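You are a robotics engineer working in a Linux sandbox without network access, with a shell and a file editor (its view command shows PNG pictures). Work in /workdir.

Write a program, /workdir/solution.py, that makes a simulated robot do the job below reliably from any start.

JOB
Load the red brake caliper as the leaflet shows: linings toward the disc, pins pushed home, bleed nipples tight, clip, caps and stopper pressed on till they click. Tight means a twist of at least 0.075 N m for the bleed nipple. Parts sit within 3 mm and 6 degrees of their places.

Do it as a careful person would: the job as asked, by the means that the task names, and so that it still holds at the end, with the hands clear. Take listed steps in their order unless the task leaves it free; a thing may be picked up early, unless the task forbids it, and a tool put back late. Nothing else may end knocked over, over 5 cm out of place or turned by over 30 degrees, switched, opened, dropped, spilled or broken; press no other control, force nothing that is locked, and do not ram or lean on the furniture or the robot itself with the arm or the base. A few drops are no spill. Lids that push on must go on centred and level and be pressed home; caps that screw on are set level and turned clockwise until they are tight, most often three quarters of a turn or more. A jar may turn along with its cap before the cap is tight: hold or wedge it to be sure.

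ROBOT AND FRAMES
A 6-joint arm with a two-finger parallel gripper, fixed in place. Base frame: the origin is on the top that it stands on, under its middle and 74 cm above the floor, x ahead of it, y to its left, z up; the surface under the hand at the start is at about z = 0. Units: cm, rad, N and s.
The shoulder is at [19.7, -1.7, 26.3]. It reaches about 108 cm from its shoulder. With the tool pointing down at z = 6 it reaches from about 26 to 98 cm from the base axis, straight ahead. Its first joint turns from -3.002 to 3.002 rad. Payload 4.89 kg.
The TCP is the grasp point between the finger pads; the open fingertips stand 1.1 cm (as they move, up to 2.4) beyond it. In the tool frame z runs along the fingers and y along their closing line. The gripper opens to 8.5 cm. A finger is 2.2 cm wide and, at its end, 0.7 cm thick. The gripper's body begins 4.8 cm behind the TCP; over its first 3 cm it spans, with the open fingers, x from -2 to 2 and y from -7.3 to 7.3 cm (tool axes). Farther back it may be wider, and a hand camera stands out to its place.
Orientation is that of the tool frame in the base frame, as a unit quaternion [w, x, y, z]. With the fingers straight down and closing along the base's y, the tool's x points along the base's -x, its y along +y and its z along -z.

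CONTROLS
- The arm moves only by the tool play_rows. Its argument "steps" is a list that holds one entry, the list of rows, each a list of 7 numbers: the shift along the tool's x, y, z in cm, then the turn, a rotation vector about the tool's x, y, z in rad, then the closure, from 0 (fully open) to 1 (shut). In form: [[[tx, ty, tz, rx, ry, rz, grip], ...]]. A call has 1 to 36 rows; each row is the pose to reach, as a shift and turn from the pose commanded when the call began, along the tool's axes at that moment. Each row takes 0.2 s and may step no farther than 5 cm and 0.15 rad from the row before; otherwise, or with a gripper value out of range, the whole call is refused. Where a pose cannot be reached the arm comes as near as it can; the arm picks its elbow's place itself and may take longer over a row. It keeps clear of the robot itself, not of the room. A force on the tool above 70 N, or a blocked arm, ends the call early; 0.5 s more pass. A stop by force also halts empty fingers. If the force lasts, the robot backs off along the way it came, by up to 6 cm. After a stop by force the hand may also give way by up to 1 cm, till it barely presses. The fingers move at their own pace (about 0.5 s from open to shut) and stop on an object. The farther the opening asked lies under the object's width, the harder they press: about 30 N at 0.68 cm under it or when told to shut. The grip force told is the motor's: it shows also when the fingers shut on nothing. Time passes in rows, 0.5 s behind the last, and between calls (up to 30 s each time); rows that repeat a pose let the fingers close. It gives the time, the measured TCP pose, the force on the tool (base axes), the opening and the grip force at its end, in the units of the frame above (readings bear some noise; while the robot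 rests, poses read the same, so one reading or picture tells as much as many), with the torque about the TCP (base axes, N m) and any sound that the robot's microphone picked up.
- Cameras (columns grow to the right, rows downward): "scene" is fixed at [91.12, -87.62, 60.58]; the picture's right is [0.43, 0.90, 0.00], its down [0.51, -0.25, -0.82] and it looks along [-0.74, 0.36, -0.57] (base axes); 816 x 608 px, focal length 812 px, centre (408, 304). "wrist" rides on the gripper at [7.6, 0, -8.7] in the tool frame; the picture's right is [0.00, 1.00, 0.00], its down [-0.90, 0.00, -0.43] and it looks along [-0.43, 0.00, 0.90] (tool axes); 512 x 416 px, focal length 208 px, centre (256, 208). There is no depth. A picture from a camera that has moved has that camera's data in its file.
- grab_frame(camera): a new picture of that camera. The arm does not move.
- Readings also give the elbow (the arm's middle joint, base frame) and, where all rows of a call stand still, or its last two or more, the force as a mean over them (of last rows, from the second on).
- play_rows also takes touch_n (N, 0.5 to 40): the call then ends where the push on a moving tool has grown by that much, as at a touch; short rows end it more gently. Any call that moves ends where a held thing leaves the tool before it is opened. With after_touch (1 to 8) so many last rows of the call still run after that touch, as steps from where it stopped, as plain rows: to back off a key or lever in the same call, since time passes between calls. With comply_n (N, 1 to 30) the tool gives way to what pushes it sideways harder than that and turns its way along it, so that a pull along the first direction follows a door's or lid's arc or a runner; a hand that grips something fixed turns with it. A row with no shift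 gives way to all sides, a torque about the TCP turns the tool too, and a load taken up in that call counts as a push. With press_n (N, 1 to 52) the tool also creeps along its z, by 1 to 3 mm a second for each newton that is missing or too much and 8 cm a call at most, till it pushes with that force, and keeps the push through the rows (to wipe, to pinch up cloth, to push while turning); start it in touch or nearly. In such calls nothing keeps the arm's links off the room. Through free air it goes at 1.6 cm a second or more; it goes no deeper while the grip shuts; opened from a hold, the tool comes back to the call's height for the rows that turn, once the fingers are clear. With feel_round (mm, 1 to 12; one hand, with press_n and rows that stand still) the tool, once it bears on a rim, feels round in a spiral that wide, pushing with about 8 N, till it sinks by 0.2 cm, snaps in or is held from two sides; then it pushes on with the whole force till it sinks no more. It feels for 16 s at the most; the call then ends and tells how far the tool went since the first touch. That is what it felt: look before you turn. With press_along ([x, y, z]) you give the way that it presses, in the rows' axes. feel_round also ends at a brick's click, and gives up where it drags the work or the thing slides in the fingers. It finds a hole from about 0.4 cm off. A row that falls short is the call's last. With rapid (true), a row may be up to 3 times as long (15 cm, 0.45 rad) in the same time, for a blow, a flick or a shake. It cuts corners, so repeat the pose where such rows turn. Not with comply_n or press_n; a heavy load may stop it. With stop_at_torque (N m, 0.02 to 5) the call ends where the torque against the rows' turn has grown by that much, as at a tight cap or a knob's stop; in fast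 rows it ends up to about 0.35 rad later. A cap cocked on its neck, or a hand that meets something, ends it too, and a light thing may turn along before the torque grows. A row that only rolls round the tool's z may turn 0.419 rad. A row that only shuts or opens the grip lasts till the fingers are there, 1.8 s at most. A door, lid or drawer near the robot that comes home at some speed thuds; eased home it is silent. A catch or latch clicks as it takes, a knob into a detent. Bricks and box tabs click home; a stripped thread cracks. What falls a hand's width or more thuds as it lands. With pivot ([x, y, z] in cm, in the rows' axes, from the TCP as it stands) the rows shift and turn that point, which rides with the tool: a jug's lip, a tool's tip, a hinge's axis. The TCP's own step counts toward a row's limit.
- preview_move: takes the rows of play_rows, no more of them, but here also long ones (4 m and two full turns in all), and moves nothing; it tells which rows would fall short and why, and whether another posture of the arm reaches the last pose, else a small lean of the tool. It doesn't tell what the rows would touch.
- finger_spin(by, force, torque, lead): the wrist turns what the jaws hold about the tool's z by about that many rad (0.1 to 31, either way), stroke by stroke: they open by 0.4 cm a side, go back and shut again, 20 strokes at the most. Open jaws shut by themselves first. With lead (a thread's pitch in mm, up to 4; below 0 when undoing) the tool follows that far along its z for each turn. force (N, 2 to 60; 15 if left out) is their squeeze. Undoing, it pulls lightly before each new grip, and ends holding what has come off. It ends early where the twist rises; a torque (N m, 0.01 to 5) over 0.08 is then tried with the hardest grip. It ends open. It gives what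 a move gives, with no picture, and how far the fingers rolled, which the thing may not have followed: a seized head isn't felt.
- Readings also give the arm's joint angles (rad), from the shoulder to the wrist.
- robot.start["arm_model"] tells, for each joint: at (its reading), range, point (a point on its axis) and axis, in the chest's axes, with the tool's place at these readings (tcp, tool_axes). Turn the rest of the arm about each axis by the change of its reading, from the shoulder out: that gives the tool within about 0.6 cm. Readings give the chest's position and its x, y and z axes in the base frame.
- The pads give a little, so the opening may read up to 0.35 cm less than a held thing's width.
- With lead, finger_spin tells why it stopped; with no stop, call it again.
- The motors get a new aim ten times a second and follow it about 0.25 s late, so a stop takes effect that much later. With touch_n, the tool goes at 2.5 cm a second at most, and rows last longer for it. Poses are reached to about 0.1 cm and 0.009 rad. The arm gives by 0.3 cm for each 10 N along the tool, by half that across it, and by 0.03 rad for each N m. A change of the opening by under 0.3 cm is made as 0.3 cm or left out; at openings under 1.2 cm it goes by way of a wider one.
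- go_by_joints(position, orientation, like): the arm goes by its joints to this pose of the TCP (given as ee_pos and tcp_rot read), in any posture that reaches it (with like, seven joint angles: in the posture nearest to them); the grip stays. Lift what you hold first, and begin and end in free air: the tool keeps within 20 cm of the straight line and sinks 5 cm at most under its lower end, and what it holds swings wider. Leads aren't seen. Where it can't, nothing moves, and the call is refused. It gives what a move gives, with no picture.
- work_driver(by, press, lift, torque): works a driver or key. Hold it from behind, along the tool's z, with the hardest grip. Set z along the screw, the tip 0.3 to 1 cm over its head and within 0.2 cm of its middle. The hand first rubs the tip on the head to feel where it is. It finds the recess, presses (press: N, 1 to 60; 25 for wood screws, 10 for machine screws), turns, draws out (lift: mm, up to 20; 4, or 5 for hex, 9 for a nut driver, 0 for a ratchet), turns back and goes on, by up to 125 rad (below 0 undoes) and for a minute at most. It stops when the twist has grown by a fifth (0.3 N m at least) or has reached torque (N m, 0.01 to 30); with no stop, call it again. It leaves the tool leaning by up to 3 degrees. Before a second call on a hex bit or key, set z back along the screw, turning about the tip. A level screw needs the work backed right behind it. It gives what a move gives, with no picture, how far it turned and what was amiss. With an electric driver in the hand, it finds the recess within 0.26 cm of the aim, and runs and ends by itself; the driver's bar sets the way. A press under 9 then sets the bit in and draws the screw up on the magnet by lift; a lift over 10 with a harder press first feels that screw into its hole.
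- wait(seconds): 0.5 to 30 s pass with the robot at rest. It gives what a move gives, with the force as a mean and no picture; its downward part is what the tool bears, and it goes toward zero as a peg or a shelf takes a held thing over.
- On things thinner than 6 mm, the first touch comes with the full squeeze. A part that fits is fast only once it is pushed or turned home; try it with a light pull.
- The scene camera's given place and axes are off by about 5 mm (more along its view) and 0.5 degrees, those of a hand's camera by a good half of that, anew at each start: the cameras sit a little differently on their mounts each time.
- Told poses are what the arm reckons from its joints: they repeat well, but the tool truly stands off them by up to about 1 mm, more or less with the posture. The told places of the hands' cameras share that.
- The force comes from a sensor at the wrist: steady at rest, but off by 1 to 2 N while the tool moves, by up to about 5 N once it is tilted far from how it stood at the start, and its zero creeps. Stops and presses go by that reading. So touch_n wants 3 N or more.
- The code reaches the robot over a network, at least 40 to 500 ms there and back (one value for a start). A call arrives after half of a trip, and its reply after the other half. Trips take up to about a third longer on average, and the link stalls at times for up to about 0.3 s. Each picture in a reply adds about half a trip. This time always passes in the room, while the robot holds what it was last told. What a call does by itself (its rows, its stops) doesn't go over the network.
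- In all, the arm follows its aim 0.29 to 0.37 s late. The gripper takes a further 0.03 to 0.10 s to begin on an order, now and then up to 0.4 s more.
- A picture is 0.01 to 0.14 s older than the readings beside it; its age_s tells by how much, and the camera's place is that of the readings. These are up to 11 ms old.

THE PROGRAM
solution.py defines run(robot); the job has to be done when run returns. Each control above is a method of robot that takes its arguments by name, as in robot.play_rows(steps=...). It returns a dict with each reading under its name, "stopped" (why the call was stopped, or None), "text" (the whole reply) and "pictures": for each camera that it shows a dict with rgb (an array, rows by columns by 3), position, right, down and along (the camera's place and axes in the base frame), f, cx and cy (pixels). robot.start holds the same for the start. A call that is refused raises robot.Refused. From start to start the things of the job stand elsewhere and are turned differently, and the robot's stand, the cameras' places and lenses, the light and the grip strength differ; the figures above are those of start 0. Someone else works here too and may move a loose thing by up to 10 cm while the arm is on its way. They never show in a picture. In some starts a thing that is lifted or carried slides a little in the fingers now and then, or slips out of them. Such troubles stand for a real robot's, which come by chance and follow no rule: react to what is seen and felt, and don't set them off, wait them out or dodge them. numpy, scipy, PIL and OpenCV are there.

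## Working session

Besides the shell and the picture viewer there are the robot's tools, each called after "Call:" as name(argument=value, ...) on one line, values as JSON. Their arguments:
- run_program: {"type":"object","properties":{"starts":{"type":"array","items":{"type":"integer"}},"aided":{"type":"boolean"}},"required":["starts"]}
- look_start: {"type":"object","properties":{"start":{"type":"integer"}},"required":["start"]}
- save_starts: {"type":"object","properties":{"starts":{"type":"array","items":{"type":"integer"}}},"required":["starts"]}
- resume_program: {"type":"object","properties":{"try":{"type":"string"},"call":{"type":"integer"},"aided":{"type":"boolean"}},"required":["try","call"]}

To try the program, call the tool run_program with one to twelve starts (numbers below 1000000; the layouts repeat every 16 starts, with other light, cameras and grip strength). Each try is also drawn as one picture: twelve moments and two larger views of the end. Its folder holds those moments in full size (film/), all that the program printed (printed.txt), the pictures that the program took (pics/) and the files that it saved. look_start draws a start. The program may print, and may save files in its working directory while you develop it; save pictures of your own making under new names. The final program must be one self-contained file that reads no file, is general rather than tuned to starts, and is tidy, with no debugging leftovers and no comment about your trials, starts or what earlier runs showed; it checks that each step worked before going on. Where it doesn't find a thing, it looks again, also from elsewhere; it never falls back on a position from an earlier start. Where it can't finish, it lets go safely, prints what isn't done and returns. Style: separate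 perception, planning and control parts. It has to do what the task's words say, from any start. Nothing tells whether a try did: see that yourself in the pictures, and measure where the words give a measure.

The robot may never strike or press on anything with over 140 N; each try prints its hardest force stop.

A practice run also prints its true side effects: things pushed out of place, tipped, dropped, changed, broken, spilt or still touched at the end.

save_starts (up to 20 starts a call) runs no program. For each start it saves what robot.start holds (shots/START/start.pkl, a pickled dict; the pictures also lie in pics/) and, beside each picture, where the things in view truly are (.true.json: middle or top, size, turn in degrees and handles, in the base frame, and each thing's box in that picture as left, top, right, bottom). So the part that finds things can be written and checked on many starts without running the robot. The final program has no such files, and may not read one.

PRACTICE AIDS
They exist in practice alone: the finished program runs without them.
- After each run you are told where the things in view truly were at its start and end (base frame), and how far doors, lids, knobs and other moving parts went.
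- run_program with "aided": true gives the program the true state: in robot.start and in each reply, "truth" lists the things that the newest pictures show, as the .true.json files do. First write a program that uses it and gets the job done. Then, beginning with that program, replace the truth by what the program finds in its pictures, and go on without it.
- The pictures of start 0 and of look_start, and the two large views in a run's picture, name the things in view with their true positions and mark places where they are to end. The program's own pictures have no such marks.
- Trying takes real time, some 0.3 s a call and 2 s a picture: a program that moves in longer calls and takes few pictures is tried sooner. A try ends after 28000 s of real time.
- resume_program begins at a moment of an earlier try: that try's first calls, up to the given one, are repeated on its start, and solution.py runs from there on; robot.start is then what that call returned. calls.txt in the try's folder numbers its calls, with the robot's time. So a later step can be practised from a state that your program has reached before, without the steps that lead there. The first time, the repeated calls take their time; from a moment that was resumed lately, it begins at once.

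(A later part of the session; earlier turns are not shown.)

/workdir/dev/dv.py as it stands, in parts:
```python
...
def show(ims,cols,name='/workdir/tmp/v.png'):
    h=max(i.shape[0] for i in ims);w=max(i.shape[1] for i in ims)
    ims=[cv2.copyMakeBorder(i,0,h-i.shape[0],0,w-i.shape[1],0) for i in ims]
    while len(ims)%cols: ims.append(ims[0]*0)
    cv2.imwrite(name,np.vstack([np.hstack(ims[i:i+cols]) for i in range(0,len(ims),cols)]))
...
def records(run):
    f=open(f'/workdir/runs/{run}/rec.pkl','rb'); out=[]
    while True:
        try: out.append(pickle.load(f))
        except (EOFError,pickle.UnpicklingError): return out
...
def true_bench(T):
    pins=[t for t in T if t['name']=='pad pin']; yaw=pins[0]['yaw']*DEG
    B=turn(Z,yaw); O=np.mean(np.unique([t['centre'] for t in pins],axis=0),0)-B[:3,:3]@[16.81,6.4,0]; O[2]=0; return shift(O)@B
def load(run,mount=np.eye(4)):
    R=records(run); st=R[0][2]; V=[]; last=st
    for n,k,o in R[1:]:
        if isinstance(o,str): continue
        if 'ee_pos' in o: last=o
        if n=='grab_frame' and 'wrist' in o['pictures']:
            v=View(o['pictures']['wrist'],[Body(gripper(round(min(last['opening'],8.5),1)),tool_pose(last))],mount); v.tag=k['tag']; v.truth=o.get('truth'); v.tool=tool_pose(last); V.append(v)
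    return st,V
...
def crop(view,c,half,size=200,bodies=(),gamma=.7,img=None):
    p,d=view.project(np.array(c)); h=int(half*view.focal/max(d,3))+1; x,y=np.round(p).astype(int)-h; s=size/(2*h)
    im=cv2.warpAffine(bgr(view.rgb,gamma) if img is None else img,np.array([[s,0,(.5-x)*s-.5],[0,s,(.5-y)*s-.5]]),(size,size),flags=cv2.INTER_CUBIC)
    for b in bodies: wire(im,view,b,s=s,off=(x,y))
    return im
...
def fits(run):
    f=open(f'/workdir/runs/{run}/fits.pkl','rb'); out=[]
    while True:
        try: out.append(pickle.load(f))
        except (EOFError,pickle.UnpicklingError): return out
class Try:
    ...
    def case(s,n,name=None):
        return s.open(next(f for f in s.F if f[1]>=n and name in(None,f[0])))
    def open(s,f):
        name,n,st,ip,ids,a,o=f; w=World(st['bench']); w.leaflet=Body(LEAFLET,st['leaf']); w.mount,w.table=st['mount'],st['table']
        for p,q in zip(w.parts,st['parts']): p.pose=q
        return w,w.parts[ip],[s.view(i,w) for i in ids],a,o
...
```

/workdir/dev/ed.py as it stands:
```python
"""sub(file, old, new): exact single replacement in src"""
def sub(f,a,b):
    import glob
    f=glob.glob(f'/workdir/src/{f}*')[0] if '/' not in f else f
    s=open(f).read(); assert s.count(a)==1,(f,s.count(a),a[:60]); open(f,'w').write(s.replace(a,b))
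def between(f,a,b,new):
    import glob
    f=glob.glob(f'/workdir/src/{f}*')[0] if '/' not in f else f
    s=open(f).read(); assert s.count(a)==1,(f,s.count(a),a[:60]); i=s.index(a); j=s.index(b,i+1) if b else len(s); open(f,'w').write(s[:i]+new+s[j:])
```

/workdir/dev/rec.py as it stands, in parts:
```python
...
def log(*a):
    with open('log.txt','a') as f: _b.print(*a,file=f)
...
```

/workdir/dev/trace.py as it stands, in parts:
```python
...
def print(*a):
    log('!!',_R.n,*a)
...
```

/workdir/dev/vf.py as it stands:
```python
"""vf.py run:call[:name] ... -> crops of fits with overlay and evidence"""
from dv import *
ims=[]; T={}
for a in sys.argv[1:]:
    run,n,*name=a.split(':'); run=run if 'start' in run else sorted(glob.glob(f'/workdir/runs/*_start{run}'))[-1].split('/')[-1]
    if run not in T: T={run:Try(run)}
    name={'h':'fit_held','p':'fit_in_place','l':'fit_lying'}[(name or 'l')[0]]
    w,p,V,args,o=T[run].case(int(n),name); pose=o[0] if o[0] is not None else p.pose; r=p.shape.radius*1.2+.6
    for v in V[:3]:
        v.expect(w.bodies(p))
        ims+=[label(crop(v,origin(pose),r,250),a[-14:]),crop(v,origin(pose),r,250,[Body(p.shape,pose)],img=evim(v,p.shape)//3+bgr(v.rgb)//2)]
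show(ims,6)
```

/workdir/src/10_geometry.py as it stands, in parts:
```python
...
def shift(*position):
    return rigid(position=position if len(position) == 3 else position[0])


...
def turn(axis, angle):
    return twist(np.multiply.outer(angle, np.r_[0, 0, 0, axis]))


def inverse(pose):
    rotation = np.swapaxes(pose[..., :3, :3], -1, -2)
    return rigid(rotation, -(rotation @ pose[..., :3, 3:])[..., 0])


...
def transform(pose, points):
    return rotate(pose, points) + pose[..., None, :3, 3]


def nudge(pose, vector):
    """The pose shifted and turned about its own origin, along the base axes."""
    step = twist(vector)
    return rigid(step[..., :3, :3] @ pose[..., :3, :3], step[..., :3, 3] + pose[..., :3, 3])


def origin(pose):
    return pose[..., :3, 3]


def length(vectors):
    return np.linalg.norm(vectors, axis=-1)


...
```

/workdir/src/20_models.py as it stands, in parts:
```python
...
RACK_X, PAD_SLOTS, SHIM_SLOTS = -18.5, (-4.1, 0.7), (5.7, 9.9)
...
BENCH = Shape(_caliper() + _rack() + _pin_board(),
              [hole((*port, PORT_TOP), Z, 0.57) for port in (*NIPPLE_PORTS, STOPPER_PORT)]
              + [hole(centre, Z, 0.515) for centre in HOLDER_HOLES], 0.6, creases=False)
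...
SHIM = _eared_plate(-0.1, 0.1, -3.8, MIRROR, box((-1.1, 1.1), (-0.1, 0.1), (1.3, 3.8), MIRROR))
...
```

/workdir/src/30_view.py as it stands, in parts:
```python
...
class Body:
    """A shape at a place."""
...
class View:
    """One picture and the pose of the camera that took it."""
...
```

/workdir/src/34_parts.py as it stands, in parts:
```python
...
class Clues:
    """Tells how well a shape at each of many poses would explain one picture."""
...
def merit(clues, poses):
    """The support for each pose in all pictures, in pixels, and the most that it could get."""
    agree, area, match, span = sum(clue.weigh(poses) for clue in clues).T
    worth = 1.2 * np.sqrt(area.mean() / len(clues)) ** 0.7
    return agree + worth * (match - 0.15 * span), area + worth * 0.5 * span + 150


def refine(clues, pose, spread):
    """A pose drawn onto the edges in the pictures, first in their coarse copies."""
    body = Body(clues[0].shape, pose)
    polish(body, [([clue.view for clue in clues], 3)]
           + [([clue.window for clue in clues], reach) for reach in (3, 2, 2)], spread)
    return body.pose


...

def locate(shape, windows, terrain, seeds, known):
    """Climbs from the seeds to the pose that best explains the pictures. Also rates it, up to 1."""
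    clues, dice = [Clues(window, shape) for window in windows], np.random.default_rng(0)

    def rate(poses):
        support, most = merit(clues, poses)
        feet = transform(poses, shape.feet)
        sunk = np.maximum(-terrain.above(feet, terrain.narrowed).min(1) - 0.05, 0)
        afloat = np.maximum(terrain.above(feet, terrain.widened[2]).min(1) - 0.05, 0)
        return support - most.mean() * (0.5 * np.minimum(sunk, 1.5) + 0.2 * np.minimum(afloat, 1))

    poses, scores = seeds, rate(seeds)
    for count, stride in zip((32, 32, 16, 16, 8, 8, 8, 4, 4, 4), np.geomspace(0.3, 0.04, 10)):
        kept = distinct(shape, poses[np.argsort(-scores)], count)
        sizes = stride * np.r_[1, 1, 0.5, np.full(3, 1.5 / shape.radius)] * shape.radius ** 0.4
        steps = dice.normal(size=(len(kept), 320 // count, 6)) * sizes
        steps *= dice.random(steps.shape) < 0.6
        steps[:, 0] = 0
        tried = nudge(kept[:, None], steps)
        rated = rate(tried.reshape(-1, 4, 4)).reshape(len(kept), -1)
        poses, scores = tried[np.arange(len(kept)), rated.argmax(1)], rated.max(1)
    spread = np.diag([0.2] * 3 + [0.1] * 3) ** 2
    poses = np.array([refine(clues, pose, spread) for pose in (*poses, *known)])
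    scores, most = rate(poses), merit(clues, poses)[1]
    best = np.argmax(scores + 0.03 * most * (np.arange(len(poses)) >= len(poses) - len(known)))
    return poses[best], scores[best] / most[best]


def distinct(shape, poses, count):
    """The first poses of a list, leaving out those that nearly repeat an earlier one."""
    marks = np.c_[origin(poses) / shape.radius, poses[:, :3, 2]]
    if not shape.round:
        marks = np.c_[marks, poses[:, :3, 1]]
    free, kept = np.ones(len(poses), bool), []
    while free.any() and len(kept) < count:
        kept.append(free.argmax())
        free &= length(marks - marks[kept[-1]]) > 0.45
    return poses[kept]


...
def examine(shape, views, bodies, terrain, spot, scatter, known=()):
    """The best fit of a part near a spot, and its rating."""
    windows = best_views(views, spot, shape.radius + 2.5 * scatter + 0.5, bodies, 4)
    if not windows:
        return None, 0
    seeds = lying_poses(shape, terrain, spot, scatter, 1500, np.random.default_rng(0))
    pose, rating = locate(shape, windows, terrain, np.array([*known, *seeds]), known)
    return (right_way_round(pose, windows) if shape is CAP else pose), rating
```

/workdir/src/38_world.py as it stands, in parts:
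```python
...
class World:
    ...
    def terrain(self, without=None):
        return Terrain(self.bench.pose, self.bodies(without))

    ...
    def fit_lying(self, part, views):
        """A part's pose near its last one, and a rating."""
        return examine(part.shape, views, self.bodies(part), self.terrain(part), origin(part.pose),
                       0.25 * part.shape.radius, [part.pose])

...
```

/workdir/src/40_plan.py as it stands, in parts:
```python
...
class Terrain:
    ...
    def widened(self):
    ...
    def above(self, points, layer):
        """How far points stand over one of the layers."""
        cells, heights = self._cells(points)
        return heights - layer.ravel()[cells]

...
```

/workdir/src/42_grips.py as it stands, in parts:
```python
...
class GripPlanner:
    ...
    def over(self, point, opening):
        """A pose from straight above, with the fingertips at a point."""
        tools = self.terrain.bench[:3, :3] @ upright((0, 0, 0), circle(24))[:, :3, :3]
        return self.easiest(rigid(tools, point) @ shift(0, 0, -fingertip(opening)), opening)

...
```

View /workdir/tmp/v.png

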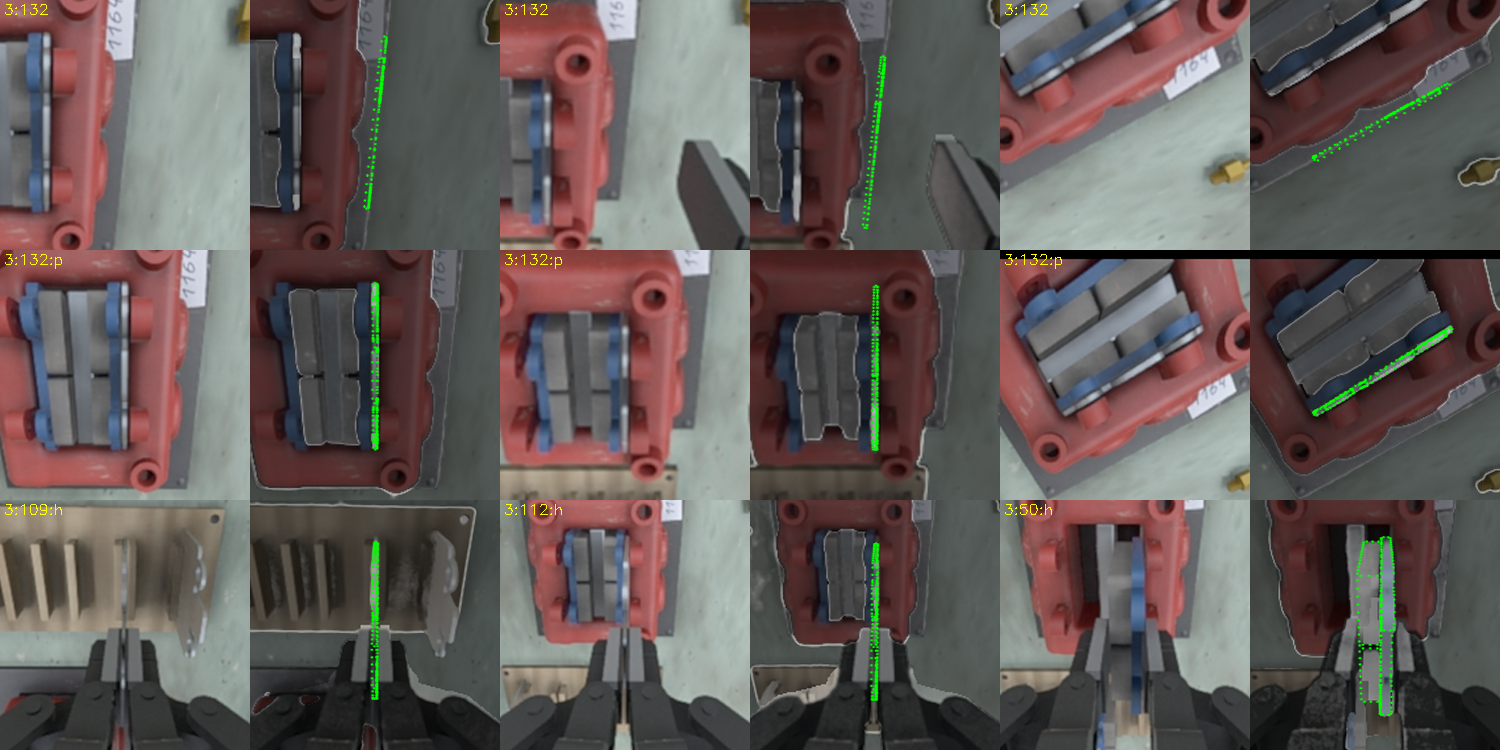

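```bash
cd /workdir; cat > dev/lg.sh <<'E'
#!/bin/bash
# lg.sh start from to : log lines by call number
f=$(ls -d /workdir/runs/*_start$1 | tail -1)/log.txt; [[ $1 == *_* ]] && f=/workdir/runs/$1/log.txt
awk -v a=$2 -v b=$3 '{n=($1=="!!"||$1=="END"||$1=="surveyed")?$2:($1=="HOME"?($3+0?$3:$4):$1)} (n+0>=a && n+0<=b) || /CRASH|File|Error/' $f | sed -E 's/ +/ /g; s/\[ /[/g; s/ \]/]/g; s/truth-est/te/; s/fit_//; s/moved /mv/' | cut -c1-${4:-150}
E
chmod +x dev/lg.sh; grep -h "HOME\|END" runs/018_start{2,7,5}/log.txt; dev/lg.sh 2 170 330 | head -50
```

```text
HOME pad 62 t=120 gap 0.08
HOME pad 94 t=180 gap 0.07
HOME shim 249 t=399 gap 0.05
HOME shim 370 t=575 gap -0.09
END 749 t=1176 cpu 82
HOME pad 70 t=146 gap 0.05
HOME pad 101 t=208 gap 0.04
HOME shim 541 t=929 gap 0.03
HOME shim 573 t=989 gap -0.08
END 813 t=1377 cpu 91
HOME pad 86 t=154 gap 0.06
HOME pad 151 t=255 gap 0.01
END 456 t=620 cpu 65
 172 blocked 1.38 before [1.01 -2.04 12.93] F[-0.7 0.7 -1.5] w0.20
 177 blocked 1.20 before [0.93 -2.07 12.75] F[-1.2 -2.4 0.9] w0.20
 182 blocked 0.89 before [0.8 -2.23 12.44] F[-0.5 1. -1.3] w0.20
 187 blocked 0.87 before [0.82 -2.4 12.42] F[0.2 0.7 -1.4] w0.20
 192 blocked 1.02 before [0.88 -2.44 12.57] F[1.7 2.6 0.2] w0.20
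 197 blocked 1.16 before [0.93 -2.45 12.7] F[1.7 7.4 -0.7] w0.20
 202 blocked 1.38 before [1.02 -2.39 12.92] F[0.5 5.3 -0.2] w0.20
 207 blocked 1.63 before [1.21 -2.27 13.18] F[-0.2 4.9 0.1] w0.20
 212 blocked 1.74 before [1.26 -2.06 13.29] F[-1.4 3.4 0.] w0.20
 217 blocked 1.73 before [1.24 -2.01 13.28] F[-1.1 0.4 0.6] w0.20
 222 blocked 1.64 before [1.15 -1.93 13.19] F[-2.2 -2.2 0.1] w0.24
 227 blocked 1.46 before [1.03 -1.91 13.01] F[-3.1 -1.9 -1.7] w0.20
 232 blocked 1.00 before [0.85 -2.01 12.55] F[-1.6 -0.3 -1.8] w0.20
 241 blocked 0.28 before [0.68 -2.1 11.83] F[-0.2 1. -1.6] w0.20
 249 lying shim [-0.11 -6.37 4.35] z [0.98 -0.21 -0.03] r=-0.09 mv5.42 163deg te [0.02 4.07 1.45] t0
 249 in_place shim [-0.06 -2.3 5.85] z [-0. 0.01 1.] r=0.18 mv1.86 180deg te [-0.03 0. -0.05] t0
HOME shim 249 t=399 gap 0.05
 255 lying shim [-18.5 10. 4.58] z [-0.01 -0.01 1.] r=0.39 mv0.10 1deg te [0.01 -0.1 0.02] t0
 255 grasp [-18.2 9.97 9.76] tilt 1 w0.2 o1.3 
 260 in_place shim [-18.51 9.95 4.58] z [-0.01 -0. 1.] r=0.24 mv0.05 0deg te [0.02 -0.05 0.02] t0
 265 held shim [-18.18 10.02 7.89] z [0.17 -0.01 0.99] r=0.44 mv0.91 10deg te [-0.31 -0.02 -0.89] t1
 265 place [0. 2.27 6.3] gap 0.5 tilt 10 w0.20
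 267 held shim [-0.01 2.36 14.34] z [0. 0. 1.] r=0.18 mv0.01 0deg te [-0.18 0.04 -0.94] t10
 274 blocked 3.70 before [-0.85 2.26 14.33] F[-1. 4.8 2.3] w0.20
 279 blocked 3.83 before [-0.71 2.27 14.46] F[-0.8 1.2 1.6] w0.20
 284 blocked 3.80 before [-0.76 2.42 14.43] F[-0.6 2.2 1.3] w0.20
 289 blocked 3.62 before [-0.91 2.35 14.25] F[-0.1 4.3 1.9] w0.20
 294 blocked 3.30 before [-0.97 2.27 13.93] F[0. 2.5 -0.9] w0.20
 301 blocked 2.60 before [-0.92 2.14 13.22] F[0.6 3.9 0.3] w0.20
 306 blocked 2.52 before [-0.85 2.14 13.14] F[0.7 3. 0.3] w0.20
 311 blocked 2.16 before [-0.64 2.27 12.78] F[-0.1 2.3 -1.] w0.20
 316 blocked 2.13 before [-0.64 2.39 12.76] F[-0.8 0. -1.1] w0.20
 321 blocked 2.16 before [-0.65 2.46 12.79] F[-1.4 -1.1 -1.5] w0.20
 326 blocked 2.20 before [-0.75 2.42 12.82] F[-0.4 -4.3 0.1] w0.20
```

```bash
cd /workdir; dev/lg.sh 2 371 800 | awk '/blocked/{b++; if(b%4!=1) next} 1' | head -48
```

```text
 376 lying pin [15.01 6.37 2.37] z [0.01 -1. -0.01] r=0.49 mv0.08 1deg te [0. 0.03 -0.07] t90
 376 grasp [15.04 2.1 4.33] tilt 1 w1.2 o2.6 
 379 in_place pin [15.01 6.39 2.38] z [0.02 -1. -0.01] r=0.42 mv0.02 0deg te [-0. 0.01 -0.08] t90
 384 held pin [15.08 6.03 4.47] z [0. -0.99 -0.13] r=0.29 mv0.49 7deg te [-0.07 0.37 0.33] t90
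 384 place [-2.4 -1.4 7.7] gap 1 tilt 7 w1.20
 386 held pin [-2.47 -8.73 9.21] z [0. -1. -0.01] r=0.29 mv0.03 0deg te [0.08 0.43 0.29] t83
 391 blocked 7.15 before [-2.4 -12.11 10.56] F[-1.3 -0.8 -1.2] w1.20
 419 blocked 2.55 before [-2.46 -7.51 10.39] F[3.1 -2.8 -7.] w1.20
 443 blocked 1.73 before [-2.34 -6.62 10.21] F[-0.8 0.4 -4.3] w1.16
 455 lying pin [-2.34 -2.59 7.32] z [0.1 -0.94 -0.34] r=0.21 mv1.05 21deg te [-0.05 1.39 0.28] t90
 455 in_place pin [-2.42 -1.16 7.68] z [0.01 -1. 0.01] r=0.17 mv0.61 0deg te [0.03 -0.04 -0.08] t90
 464 candidates pin
 480 candidates pin [-1.2 3.7 7.4] 0.26
 486 lying pin [-2.45 8.03 1.11] z [1. 0.02 -0.09] r=-0.02 mv7.77 98deg te [0.06 -9.23 6.49] t90
 486 in_place pin [-2.44 -1.18 7.66] z [-0. -1. 0.01] r=0.19 mv5.07 46deg te [0.05 -0.02 -0.06] t90
 514 candidates pin
 514 grasp [-1.79 -7.57 7.65] tilt 20 w1.2 o2.6 
 517 in_place pin [-2.34 -2.57 7.34] z [0.1 -0.94 -0.33] r=-0.34 mv0.03 1deg te [-0.05 1.37 0.26] t90
!! 517 pin: it has been moved
 524 lying pin [-1.96 -7.23 1.58] z [0.98 0.07 0.2] r=0.03 mv7.40 123deg te [-0.43 6.03 6.02] t90
 524 in_place pin [-2.44 -1.15 7.68] z [0.01 -1. 0.01] r=0.12 mv1.49 24deg te [0.05 -0.05 -0.08] t90
 532 candidates pin
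 548 candidates pin
 576 candidates pin [-2.7 8.4 1.3] 0.16
 582 lying pin [-0.58 8.3 1.34] z [0.98 0.04 0.2] r=0.12 mv2.09 24deg te [-1.81 -9.5 6.26] t90
 582 in_place pin [-2.42 -1.6 7.71] z [-0. -1. -0.] r=0.47 mv11.85 99deg te [0.03 0.4 -0.11] t90
 592 press [-2.4 -6.06 9.47] clicks 0
 593 poke [-2.4 -6.1 9.42] True
 601 lying pin [-2.48 -2.28 11.39] z [0.02 -0.54 -0.84] r=0.01 mv3.75 67deg te [0.09 1.88 -3.79] t90
 601 in_place pin [-2.46 -0.37 7.7] z [0.01 -1. -0.] r=0.21 mv1.24 1deg te [0.07 -0.03 -0.1] t90
 610 candidates pin
 626 candidates pin [-6.3 -3.5 10.5] 0.32
 632 lying pin [-4.35 -7.4 1.04] z [-1. 0.04 0.06] r=0.03 mv10.39 111deg te [1.96 7. 6.56] t90
 632 in_place pin [-2.49 -0.38 7.66] z [-0.01 -1. -0.01] r=0.15 mv5.66 82deg te [0.1 -0.02 -0.06] t90
 660 candidates pin [-2.3 8.4 1.] 0.15
 666 lying pin [1.68 8.17 0.79] z [-1. 0.05 -0.04] r=0.22 mv3.95 172deg te [-4.07 -8.57 6.81] t90
 666 in_place pin [-2.4 -0.3 7.7] z [0. -1. 0.] r=None mv10.92 96deg te [0.01 -0.1 -0.1] t90
 666 grasp None 
!! 666 pin: found no way to take it
 672 lying pin [1.65 8.14 0.79] z [-1. 0.05 -0.03] r=0.12 mv0.04 0deg te [-4.04 -8.54 6.81] t90
 672 in_place pin [-2.4 -0.3 7.7] z [0. -1. 0.] r=None mv11.67 98deg te [0.01 -0.1 -0.1] t90
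 680 candidates pin [-3.4 8.2 0.6] 0.22
 686 lying pin [-0.9 8.15 0.69] z [1. 0.06 -0.02] r=0.17 mv2.46 6deg te [-1.49 -8.55 6.91] t90
 686 in_place pin [-2.4 -0.3 7.7] z [0. -1. 0.] r=None mv11.15 100deg te [0.01 -0.1 -0.1] t90
 702 candidates pin [-5.9 -2.7 11.5] 0.18
 708 lying pin [-6.93 -1.43 1.41] z [-0. -1. -0.07] r=-0.02 mv10.22 99deg te [4.54 1.03 6.19] t90
 708 in_place pin [-2.48 -0.39 7.7] z [-0. -1. -0.] r=0.17 mv5.62 95deg te [0.09 -0.01 -0.1] t90
 736 candidates pin [-19.6 -28.5 3.4] 0.44 [-2.2 1.6 11.1] 0.15
```

```bash
cd /workdir; dev/lg.sh 5 34 152 | head -40
```

```text
 39 lying pad [-18.52 -4.13 4.1] z [0. -0.03 1.] r=0.61 mv0.06 2deg te [-0.02 -0.01 -0.1] t2
 39 grasp [-18.51 -4.23 7.3] tilt 2 w1.5 o2.9 
 42 in_place pad [-18.5 -4.11 4.1] z [0. -0.03 1.] r=0.64 mv0.03 0deg te [-0.04 -0.02 -0.1] t2
 47 held pad [-18.47 -4.13 6.61] z [-0. -0.03 1.] r=0.45 mv0.02 0deg te [-0. 0.06 -0.11] t1
 47 place [0. -1.38 5.65] gap 0.4 tilt 0 w1.47
!! 48 pad: it slipped out of the fingers
 56 lying pad [-11.03 -4.53 2.15] z [0.94 -0.17 -0.28] r=0.41 mv12.21 153deg te [-1.43 0.25 -0.05] t64
 56 grasp None stages
!! 56 pad: found no way to take it
 62 lying pad [-12.39 -4.29 2.13] z [-0.89 0.16 0.43] r=0.66 mv1.38 180deg te [-0.07 0.01 -0.03] t64
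 62 grasp [-12.79 -4.22 3.06] tilt 4 w7.8 o8.5 stages
 65 in_place pad [-12.54 -4.26 2.14] z [-0.9 0.17 0.41] r=0.58 mv0.15 1deg te [0.08 -0.01 -0.04] t64
 70 held pad [-12.4 -4.3 4.67] z [-0.89 0.16 0.44] r=0.52 mv0.03 0deg te [-0.06 0.03 -0.07] t64
 70 place [-0. -1.38 7.45] gap 2.2 tilt 60 w7.79
 72 held pad [0.02 -1.46 11.39] z [-0. 0.02 1.] r=0.14 mv0.04 1deg te [-0.04 0.01 0.01] t0
 86 lying pad [-0.06 -1.36 7.14] z [-0.02 -0.04 1.] r=0.19 mv0.28 3deg te [0.05 -0.09 -1.94] t2
 86 in_place pad [-0.07 -1.47 5.31] z [0. 0.03 1.] r=0.53 mv2.09 2deg te [0.05 0.02 -0.11] t2
HOME pad 86 t=154 gap 0.06
 92 lying pad [-20. 0.7 4.1] z [-0.02 -0.03 1.] r=0.41 mv1.50 2deg te [-0.6 0.04 -0.1] t2
 92 grasp [-20.07 0.61 7.3] tilt 2 w1.5 o2.9 
 96 in_place pad [-20.03 0.73 4.1] z [-0.02 -0.03 1.] r=0.51 mv0.04 0deg te [-0.57 0.01 -0.1] t2
 101 held pad [-20.77 0.68 6.73] z [0.02 -0.02 1.] r=0.51 mv0.79 2deg te [0.17 0.07 -0.23] t1
 101 place None w1.47
!! 101 pad: found no place for it
 110 lying pad [-21.11 0.63 4.09] z [0.01 -0.02 1.] r=0.32 mv2.66 1deg te [0.52 -0.03 -0.09] t2
 110 grasp [-21.09 0.56 7.29] tilt 1 w1.5 o2.9 
 113 in_place pad [-21.11 0.64 4.09] z [0.01 -0.03 1.] r=0.49 mv0.01 0deg te [0.51 -0.04 -0.09] t2
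 118 held pad [-20.49 0.63 6.57] z [0. -0.02 1.] r=0.51 mv0.60 0deg te [-0.03 0.04 -0.07] t2
 118 place None w1.47
!! 118 pad: found no place for it
 127 lying pad [-20.19 0.68 4.07] z [-0. -0.03 1.] r=0.53 mv2.52 0deg te [-0.05 -0.01 -0.07] t2
 127 grasp [-20.19 0.59 7.27] tilt 2 w1.5 o2.9 
 130 in_place pad [-20.21 0.68 4.06] z [0.01 -0.03 1.] r=0.67 mv0.02 0deg te [-0.04 -0.01 -0.06] t2
 135 held pad [-20.17 0.7 6.58] z [-0.01 -0.02 1.] r=0.48 mv0.02 1deg te [-0. 0.05 0.02] t1
 135 place [0. 1.38 5.65] gap 0.4 tilt 1 w1.47
 137 held pad [-0.01 1.53 11.47] z [0. -0. 1.] r=0.48 mv0.01 0deg te [-0.01 -0.01 -0.07] t0
 151 lying pad [0.02 1.41 5.51] z [0.02 -0.04 1.] r=0.62 mv0.17 3deg te [0.11 -0.03 -0.31] t2
 151 in_place pad [0.1 1.39 5.26] z [0. -0.03 1.] r=0.62 mv0.44 2deg te [0.02 -0.01 -0.06] t2
HOME pad 151 t=255 gap 0.01
```

```bash
cd /workdir/dev; python3 vf.py 2:455:p 2:601:p 2:376:l 2:384:h 2:386:h 2:379:p
```

```text
(no output)
```

View /workdir/tmp/v.png

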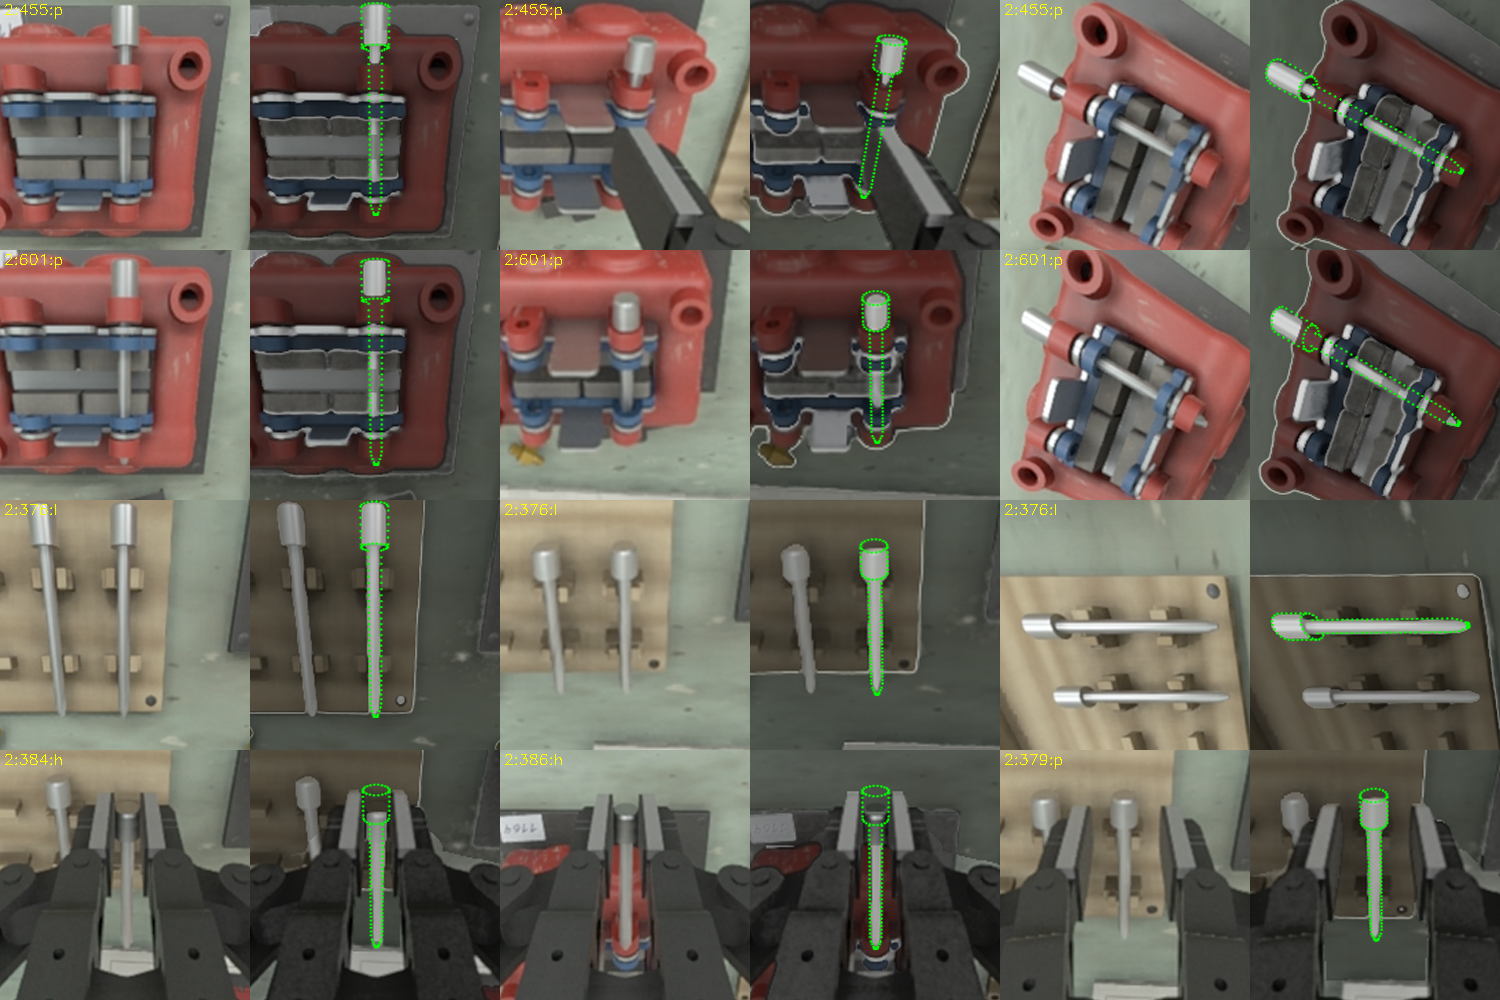

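```bash
cd /workdir/dev; cat > t1.py <<'E'
from dv import *
ims=[]
for run in ('018_start2','018_start3','018_start5','018_start7'):
    R=records(run); B=fits(run)[0][2]['bench']; v=View(R[0][2]['pictures']['scene'])
    print(run,origin(inverse(B)@v.camera),v.focal)
    ims.append(crop(v,origin(B)+[0,0,6],22,480,[Body(BENCH,B)][:0]))
for k in range(16):
    st=pickle.load(open(f'/workdir/shots/{k}/start.pkl','rb')); v=View(st['pictures']['scene'])
    import json; T=json.load(open(glob.glob(f'/workdir/shots/{k}/pics/*scene*.true.json')[0])); T=T if isinstance(T,list) else T.get('things',T)
    try: B=true_bench(T); print(k,origin(inverse(B)@v.camera).round(0),round(v.focal),end=' | ')
    except Exception as e: print(k,'?',e)
show(ims,4)
E
python3 t1.py
```

```text
018_start2 [-43.492 -44.756  72.638] 808.6
018_start3 [-45.669 -17.363  85.134] 754.9
018_start5 [-38.166 -37.031  86.761] 835.2
018_start7 [-61.985 -55.41   62.894] 825.6
0 [-59. -28.  61.] 812 | 1 [-93. -29.  83.] 835 | 2 [-43. -45.  73.] 809 | 3 [-46. -17.  85.] 755 | 4 [-49. -35.  73.] 740 | 5 [-38. -37.  87.] 835 | 6 [-51. -41.  70.] 835 | 7 [-62. -55.  63.] 826 | 8 [ 74. -21.  61.] 767 | 9 [-51. -27.  73.] 835 | 10 [-59. -12.  73.] 835 | 11 [-54. -15.  84.] 768 | 12 [-54. -45.  58.] 835 | 13 [-55. -16.  81.] 805 | 14 [-64. -81.  84.] 835 | 15 [-41. -46.  71.] 800 | 
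```

View /workdir/tmp/v.png

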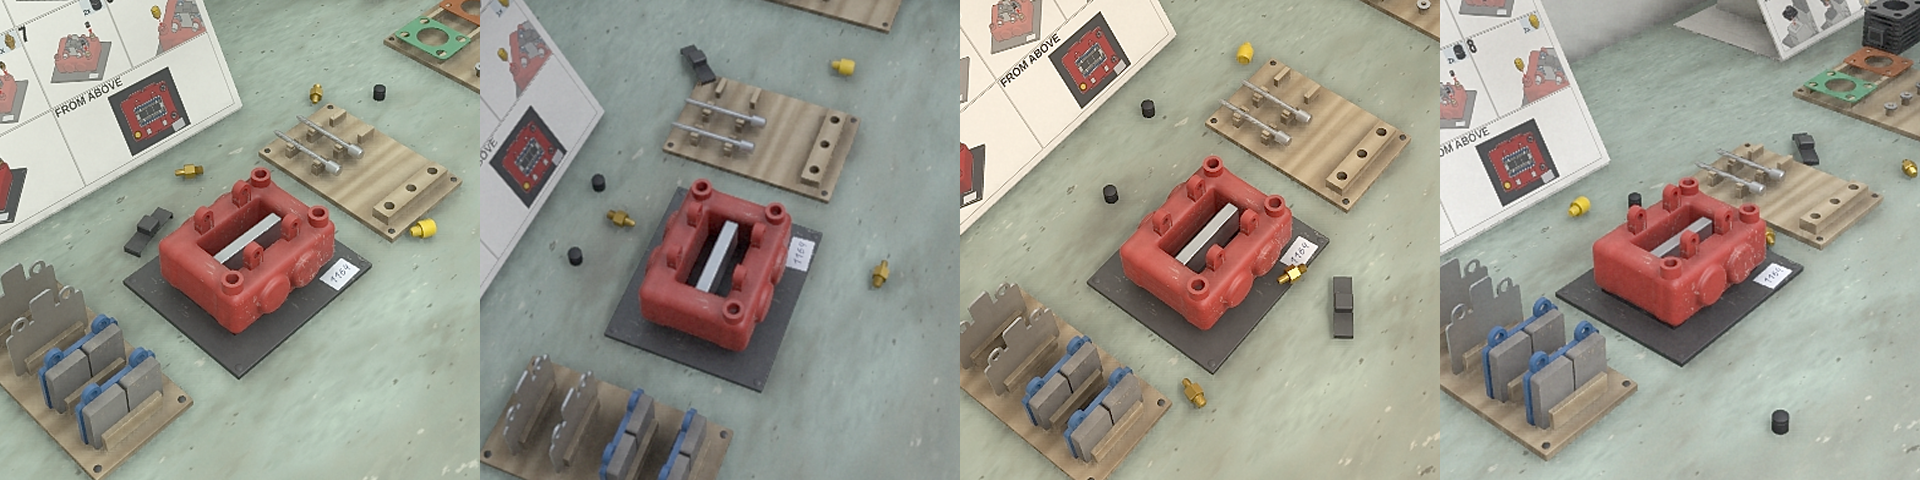

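```bash
cd /workdir/dev; python3 - <<'E'
from ed import *
between('34','def locate(','def distinct','''def climb(shape, rate, poses, stride):
    """A few good poses, reached by random steps from the best of many."""
    dice, scores = np.random.default_rng(0), rate(poses)
    for count, size in zip((32, 32, 16, 16, 8, 8, 8, 4, 4, 4), np.geomspace(stride, 0.04, 10)):
        kept = distinct(shape, poses[np.argsort(-scores)], count)
        sizes = size * np.r_[1, 1, 0.5, np.full(3, 1.5 / shape.radius)] * shape.radius ** 0.4
        steps = dice.normal(size=(len(kept), 400 // count, 6)) * sizes
        steps *= dice.random(steps.shape) < 0.6
        steps[:, 0] = 0
        tried = nudge(kept[:, None], steps)
        rated = rate(tried.reshape(-1, 4, 4)).reshape(len(kept), -1)
        poses, scores = tried[np.arange(len(kept)), rated.argmax(1)], rated.max(1)
    return poses


def variants(shape, pose):
    """Poses that are easily mistaken for a given one: slid along its axes, or turned over."""
    slides = np.linspace(-0.8, 0.8, 33)[:, None, None] * shape.radius * np.eye(3)
    flips = np.array([np.eye(4), *(turn(axis, np.pi) for axis in np.eye(3))])
    return (pose @ flips[:, None] @ shift(slides.reshape(-1, 3))).reshape(-1, 4, 4)


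def locate(shape, windows, terrain, seeds, known):
    """The pose that best explains the pictures, and its rating, up to 1."""
    clues = [Clues(window, shape) for window in windows]
    spread = np.diag([0.2] * 3 + [0.1] * 3) ** 2

    def rate(poses):
        support, most = merit(clues, poses)
        feet = transform(poses, shape.feet)
        sunk = np.maximum(-terrain.above(feet, terrain.narrowed).min(1) - 0.05, 0)
        afloat = np.maximum(terrain.above(feet, terrain.widened[2]).min(1) - 0.05, 0)
        doubt = 0.5 * np.minimum(sunk, 1.5) + 0.2 * np.minimum(afloat, 1)
        if shape is SHIM:
            doubt += 0.5 * on_edge(poses, terrain.bench)
        return support - most.mean() * doubt

    def best(poses):
        poses = np.array([refine(clues, pose, spread) for pose in poses])
        return poses[rate(poses).argmax()]

    seeds = np.concatenate([seeds, *(variants(shape, pose) for pose in known)])
    pose = best([*climb(shape, rate, seeds, 0.3), *known])
    pose = best([*climb(shape, rate, variants(shape, pose), 0.12), pose])
    return pose, rate(pose[None])[0] / merit(clues, pose[None])[1][0]


def on_edge(shims, bench):
    """From 0 to 1: how far each pose of a shim stands on edge where no slot would hold it."""
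    local = inverse(bench) @ shims
    across, along = np.abs(local[:, 0, 3] - RACK_X), local[:, 1, 3, None] - SHIM_SLOTS
    slotted = (across < 5) & (np.abs(along).min(1) < 0.6) & (np.abs(local[:, 1, 1]) > 0.98)
    return ~slotted * np.clip((0.45 - np.abs(local[:, 2, 1])) / 0.25, 0, 1)


''')
sub('34','np.array([*known, *seeds]), known)','seeds, known)')
sub('34','scatter, 1500, np.random','scatter, 2500, np.random')
E
cat > t_case.py <<'E'
"""t_case.py start:call ... : redo fit_lying"""
from dv import *
NM={'pad':'caliper pad','shim':'pad shim','pin':'pad pin','clip':'spring clip','bleed nipple':'bleed nipple','cap':'dust cap','stopper':'port stopper'}
def te(T,w,p,V,pose):
    c=[t['centre'] for v in V for t in v.truth or [] if t['name']==NM[p.kind.name]]
    if not c: return None
    d=transform(inverse(true_bench(T.R[0][2]['truth'])),np.array(c))-origin(inverse(w.bench.pose)@pose); return d[length(d).argmin()].round(2)
if __name__=='__main__':
  T={}
  for a in sys.argv[1:]:
    run,n=a.split(':'); run=run if 'start' in run else sorted(glob.glob(f'/workdir/runs/*_start{run}'))[-1].split('/')[-1]
    if run not in T: T={run:Try(run)}
    w,p,V,args,o=T[run].case(int(n),'fit_lying'); t0=time.time(); pose,r=w.fit_lying(p,V)
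    print(a,p.kind.name,origin(inverse(w.bench.pose)@pose).round(2),'r %.2f (was %.2f)'%(r,o[1]),'te',te(T[run],w,p,V,pose),'%.1fs'%(time.time()-t0))
E
python3 t_case.py 5:56 5:92 5:110 5:39 3:101 3:132 3:138 3:158 3:203 3:258 2:249 2:255 2:376 2:455 2:601; python3 t_find.py
```

```text
5:56 pad [-10.43  -4.74   4.54] r -0.02 (was 0.41) te [-2.03  0.46 -2.44] 1.1s
5:92 pad [-20.58   0.71   4.11] r 0.65 (was 0.41) te [-0.02  0.03 -0.11] 0.8s
5:110 pad [-20.57   0.63   4.09] r 0.52 (was 0.32) te [-0.02 -0.03 -0.09] 0.8s
5:39 pad [-18.52  -4.13   4.1 ] r 0.62 (was 0.61) te [-0.02 -0.01 -0.1 ] 0.8s
3:101 shim [-18.56   5.74   4.55] r 0.30 (was 0.28) te [ 0.07 -0.04  0.05] 0.8s
3:132 shim [ 0.96 -7.01  3.68] r -0.08 (was 0.49) te [-0.85  4.61  2.12] 0.7s
3:138 shim [ -1.12 -10.69   4.69] r -0.26 (was 0.14) te [1.23 8.29 1.11] 0.8s
3:158 shim [40.6   0.91  5.78] r 0.35 (was 0.23) te [-40.49  -3.31   0.02] 0.7s
3:203 shim [18.41  3.32  6.27] r -0.15 (was 0.10) te [-18.3   -5.72  -0.47] 0.7s
3:258 shim [-18.55  10.08   5.98] r 0.09 (was 0.26) te [ 0.06 -0.18 -1.38] 0.8s
2:249 shim [-1.   -1.4  10.97] r -0.10 (was -0.09) te [ 0.91 -0.9  -5.17] 0.8s
2:255 shim [-18.49  10.     4.57] r 0.39 (was 0.39) te [ 0.   -0.1   0.03] 0.5s
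2:376 pin [15.01  6.37  2.39] r 0.51 (was 0.49) te [ 0.    0.03 -0.09] 1.5s
2:455 pin [-1.21 -0.98 11.26] r 0.24 (was 0.21) te [-1.18 -0.22 -3.66] 0.6s
2:601 pin [-6.74 -1.32  7.19] r 0.12 (was 0.01) te [4.35 0.92 0.41] 1.0s
32 clip 0.61* -0.03 -0.13 -0.34 | pper 0.57* 0.12 0.02 | pple 0.39* 0.33* |  cap 0.52* 0.48* 0.12 0.08 -0.21 11.2s
33 clip 0.47* 0.03 0.00 -0.06 | pper 0.55* 0.10 0.08 | pple 0.43* 0.33* |  cap 0.52* 0.47* 0.07 0.00 -0.16 11.5s
34 clip 0.51* -0.00 -0.12 -0.24 | pper 0.61* 0.16 0.10 | pple 0.44* 0.39* |  cap 0.55* 0.51* 0.07 0.00 -0.15 11.7s
35 clip 0.52* 0.07 -0.03 -0.14 | pper 0.57* 0.13 0.07 | pple 0.53* 0.41* |  cap 0.68* 0.68* -0.01 -0.07 -0.13 11.8s
36 clip 0.54* 0.00 -0.02 -0.08 | pper 0.50* 0.13 0.02 | pple 0.44* 0.30* |  cap 0.57* 0.46* 0.03 -0.02 -0.04 11.7s
37 clip 0.63* 0.05 -0.22 -0.28 | pper 0.62* 0.10 -0.13 | pple 0.51* 0.33* |  cap 0.61* 0.60* 0.05 -0.11 -0.13 11.5s
38 clip 0.57* 0.12 0.08 -0.27 | pper 0.65* 0.09 0.02 | pple 0.43* 0.41* -0.28 |  cap 0.59* 0.37* 0.10 0.00 -0.03 12.0s
39 clip 0.50* -0.01 -0.24 -0.26 | pper 0.59* 0.07 -0.03 | pple 0.35* 0.34* |  cap 0.61* 0.58* 0.00 -0.12 -0.40 11.2s
40 clip 0.53* 0.10 0.05 0.05 | pper 0.50* 0.14 0.06 | pple 0.47* 0.35* -0.32 |  cap 0.64* 0.39* 0.29 0.19 -0.03 12.1s
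42 clip 0.51* 0.06 0.03 -0.36 | pper 0.60* 0.12 0.05 | pple 0.46* 0.41* |  cap 0.48* 0.38* 0.25 0.11 0.08 11.3s
43 clip 0.43* 0.10 0.07 -0.30 | pper 0.56* 0.10 -0.21 -0.24 | pple 0.42* 0.22* |  cap 0.55* 0.43* 0.16 0.00 -0.01 12.2s
44 clip 0.27* 0.21 -0.30 -0.48 | pper 0.56* 0.19 0.13 | pple 0.44* 0.35* |  cap 0.57* 0.48* 0.00 -0.05 -0.13 12.1s
45 clip 0.61* 0.09 0.05 -0.13 | pper 0.57* 0.19 -0.14 | pple 0.39* 0.33* |  cap 0.50* 0.41* 0.00 0.00 -0.13 12.8s
46 clip 0.57* 0.06 -0.01 -0.04 | pper 0.68* 0.14 -0.09 | pple 0.42* 0.36* |  cap 0.57* 0.49* 0.13 0.04 0.02 12.1s
47 clip 0.53* 0.02 -0.22 -0.25 | pper 0.65* 0.13 0.07 | pple 0.44* 0.42* |  cap 0.60* 0.53* 0.03 0.03 0.01 13.3s
48 clip 0.57* 0.07 0.06 0.04 | pper 0.59* 0.14 0.08 | pple 0.42* 0.36* |  cap 0.49* 0.47* 0.15 0.01 0.00 12.7s
```

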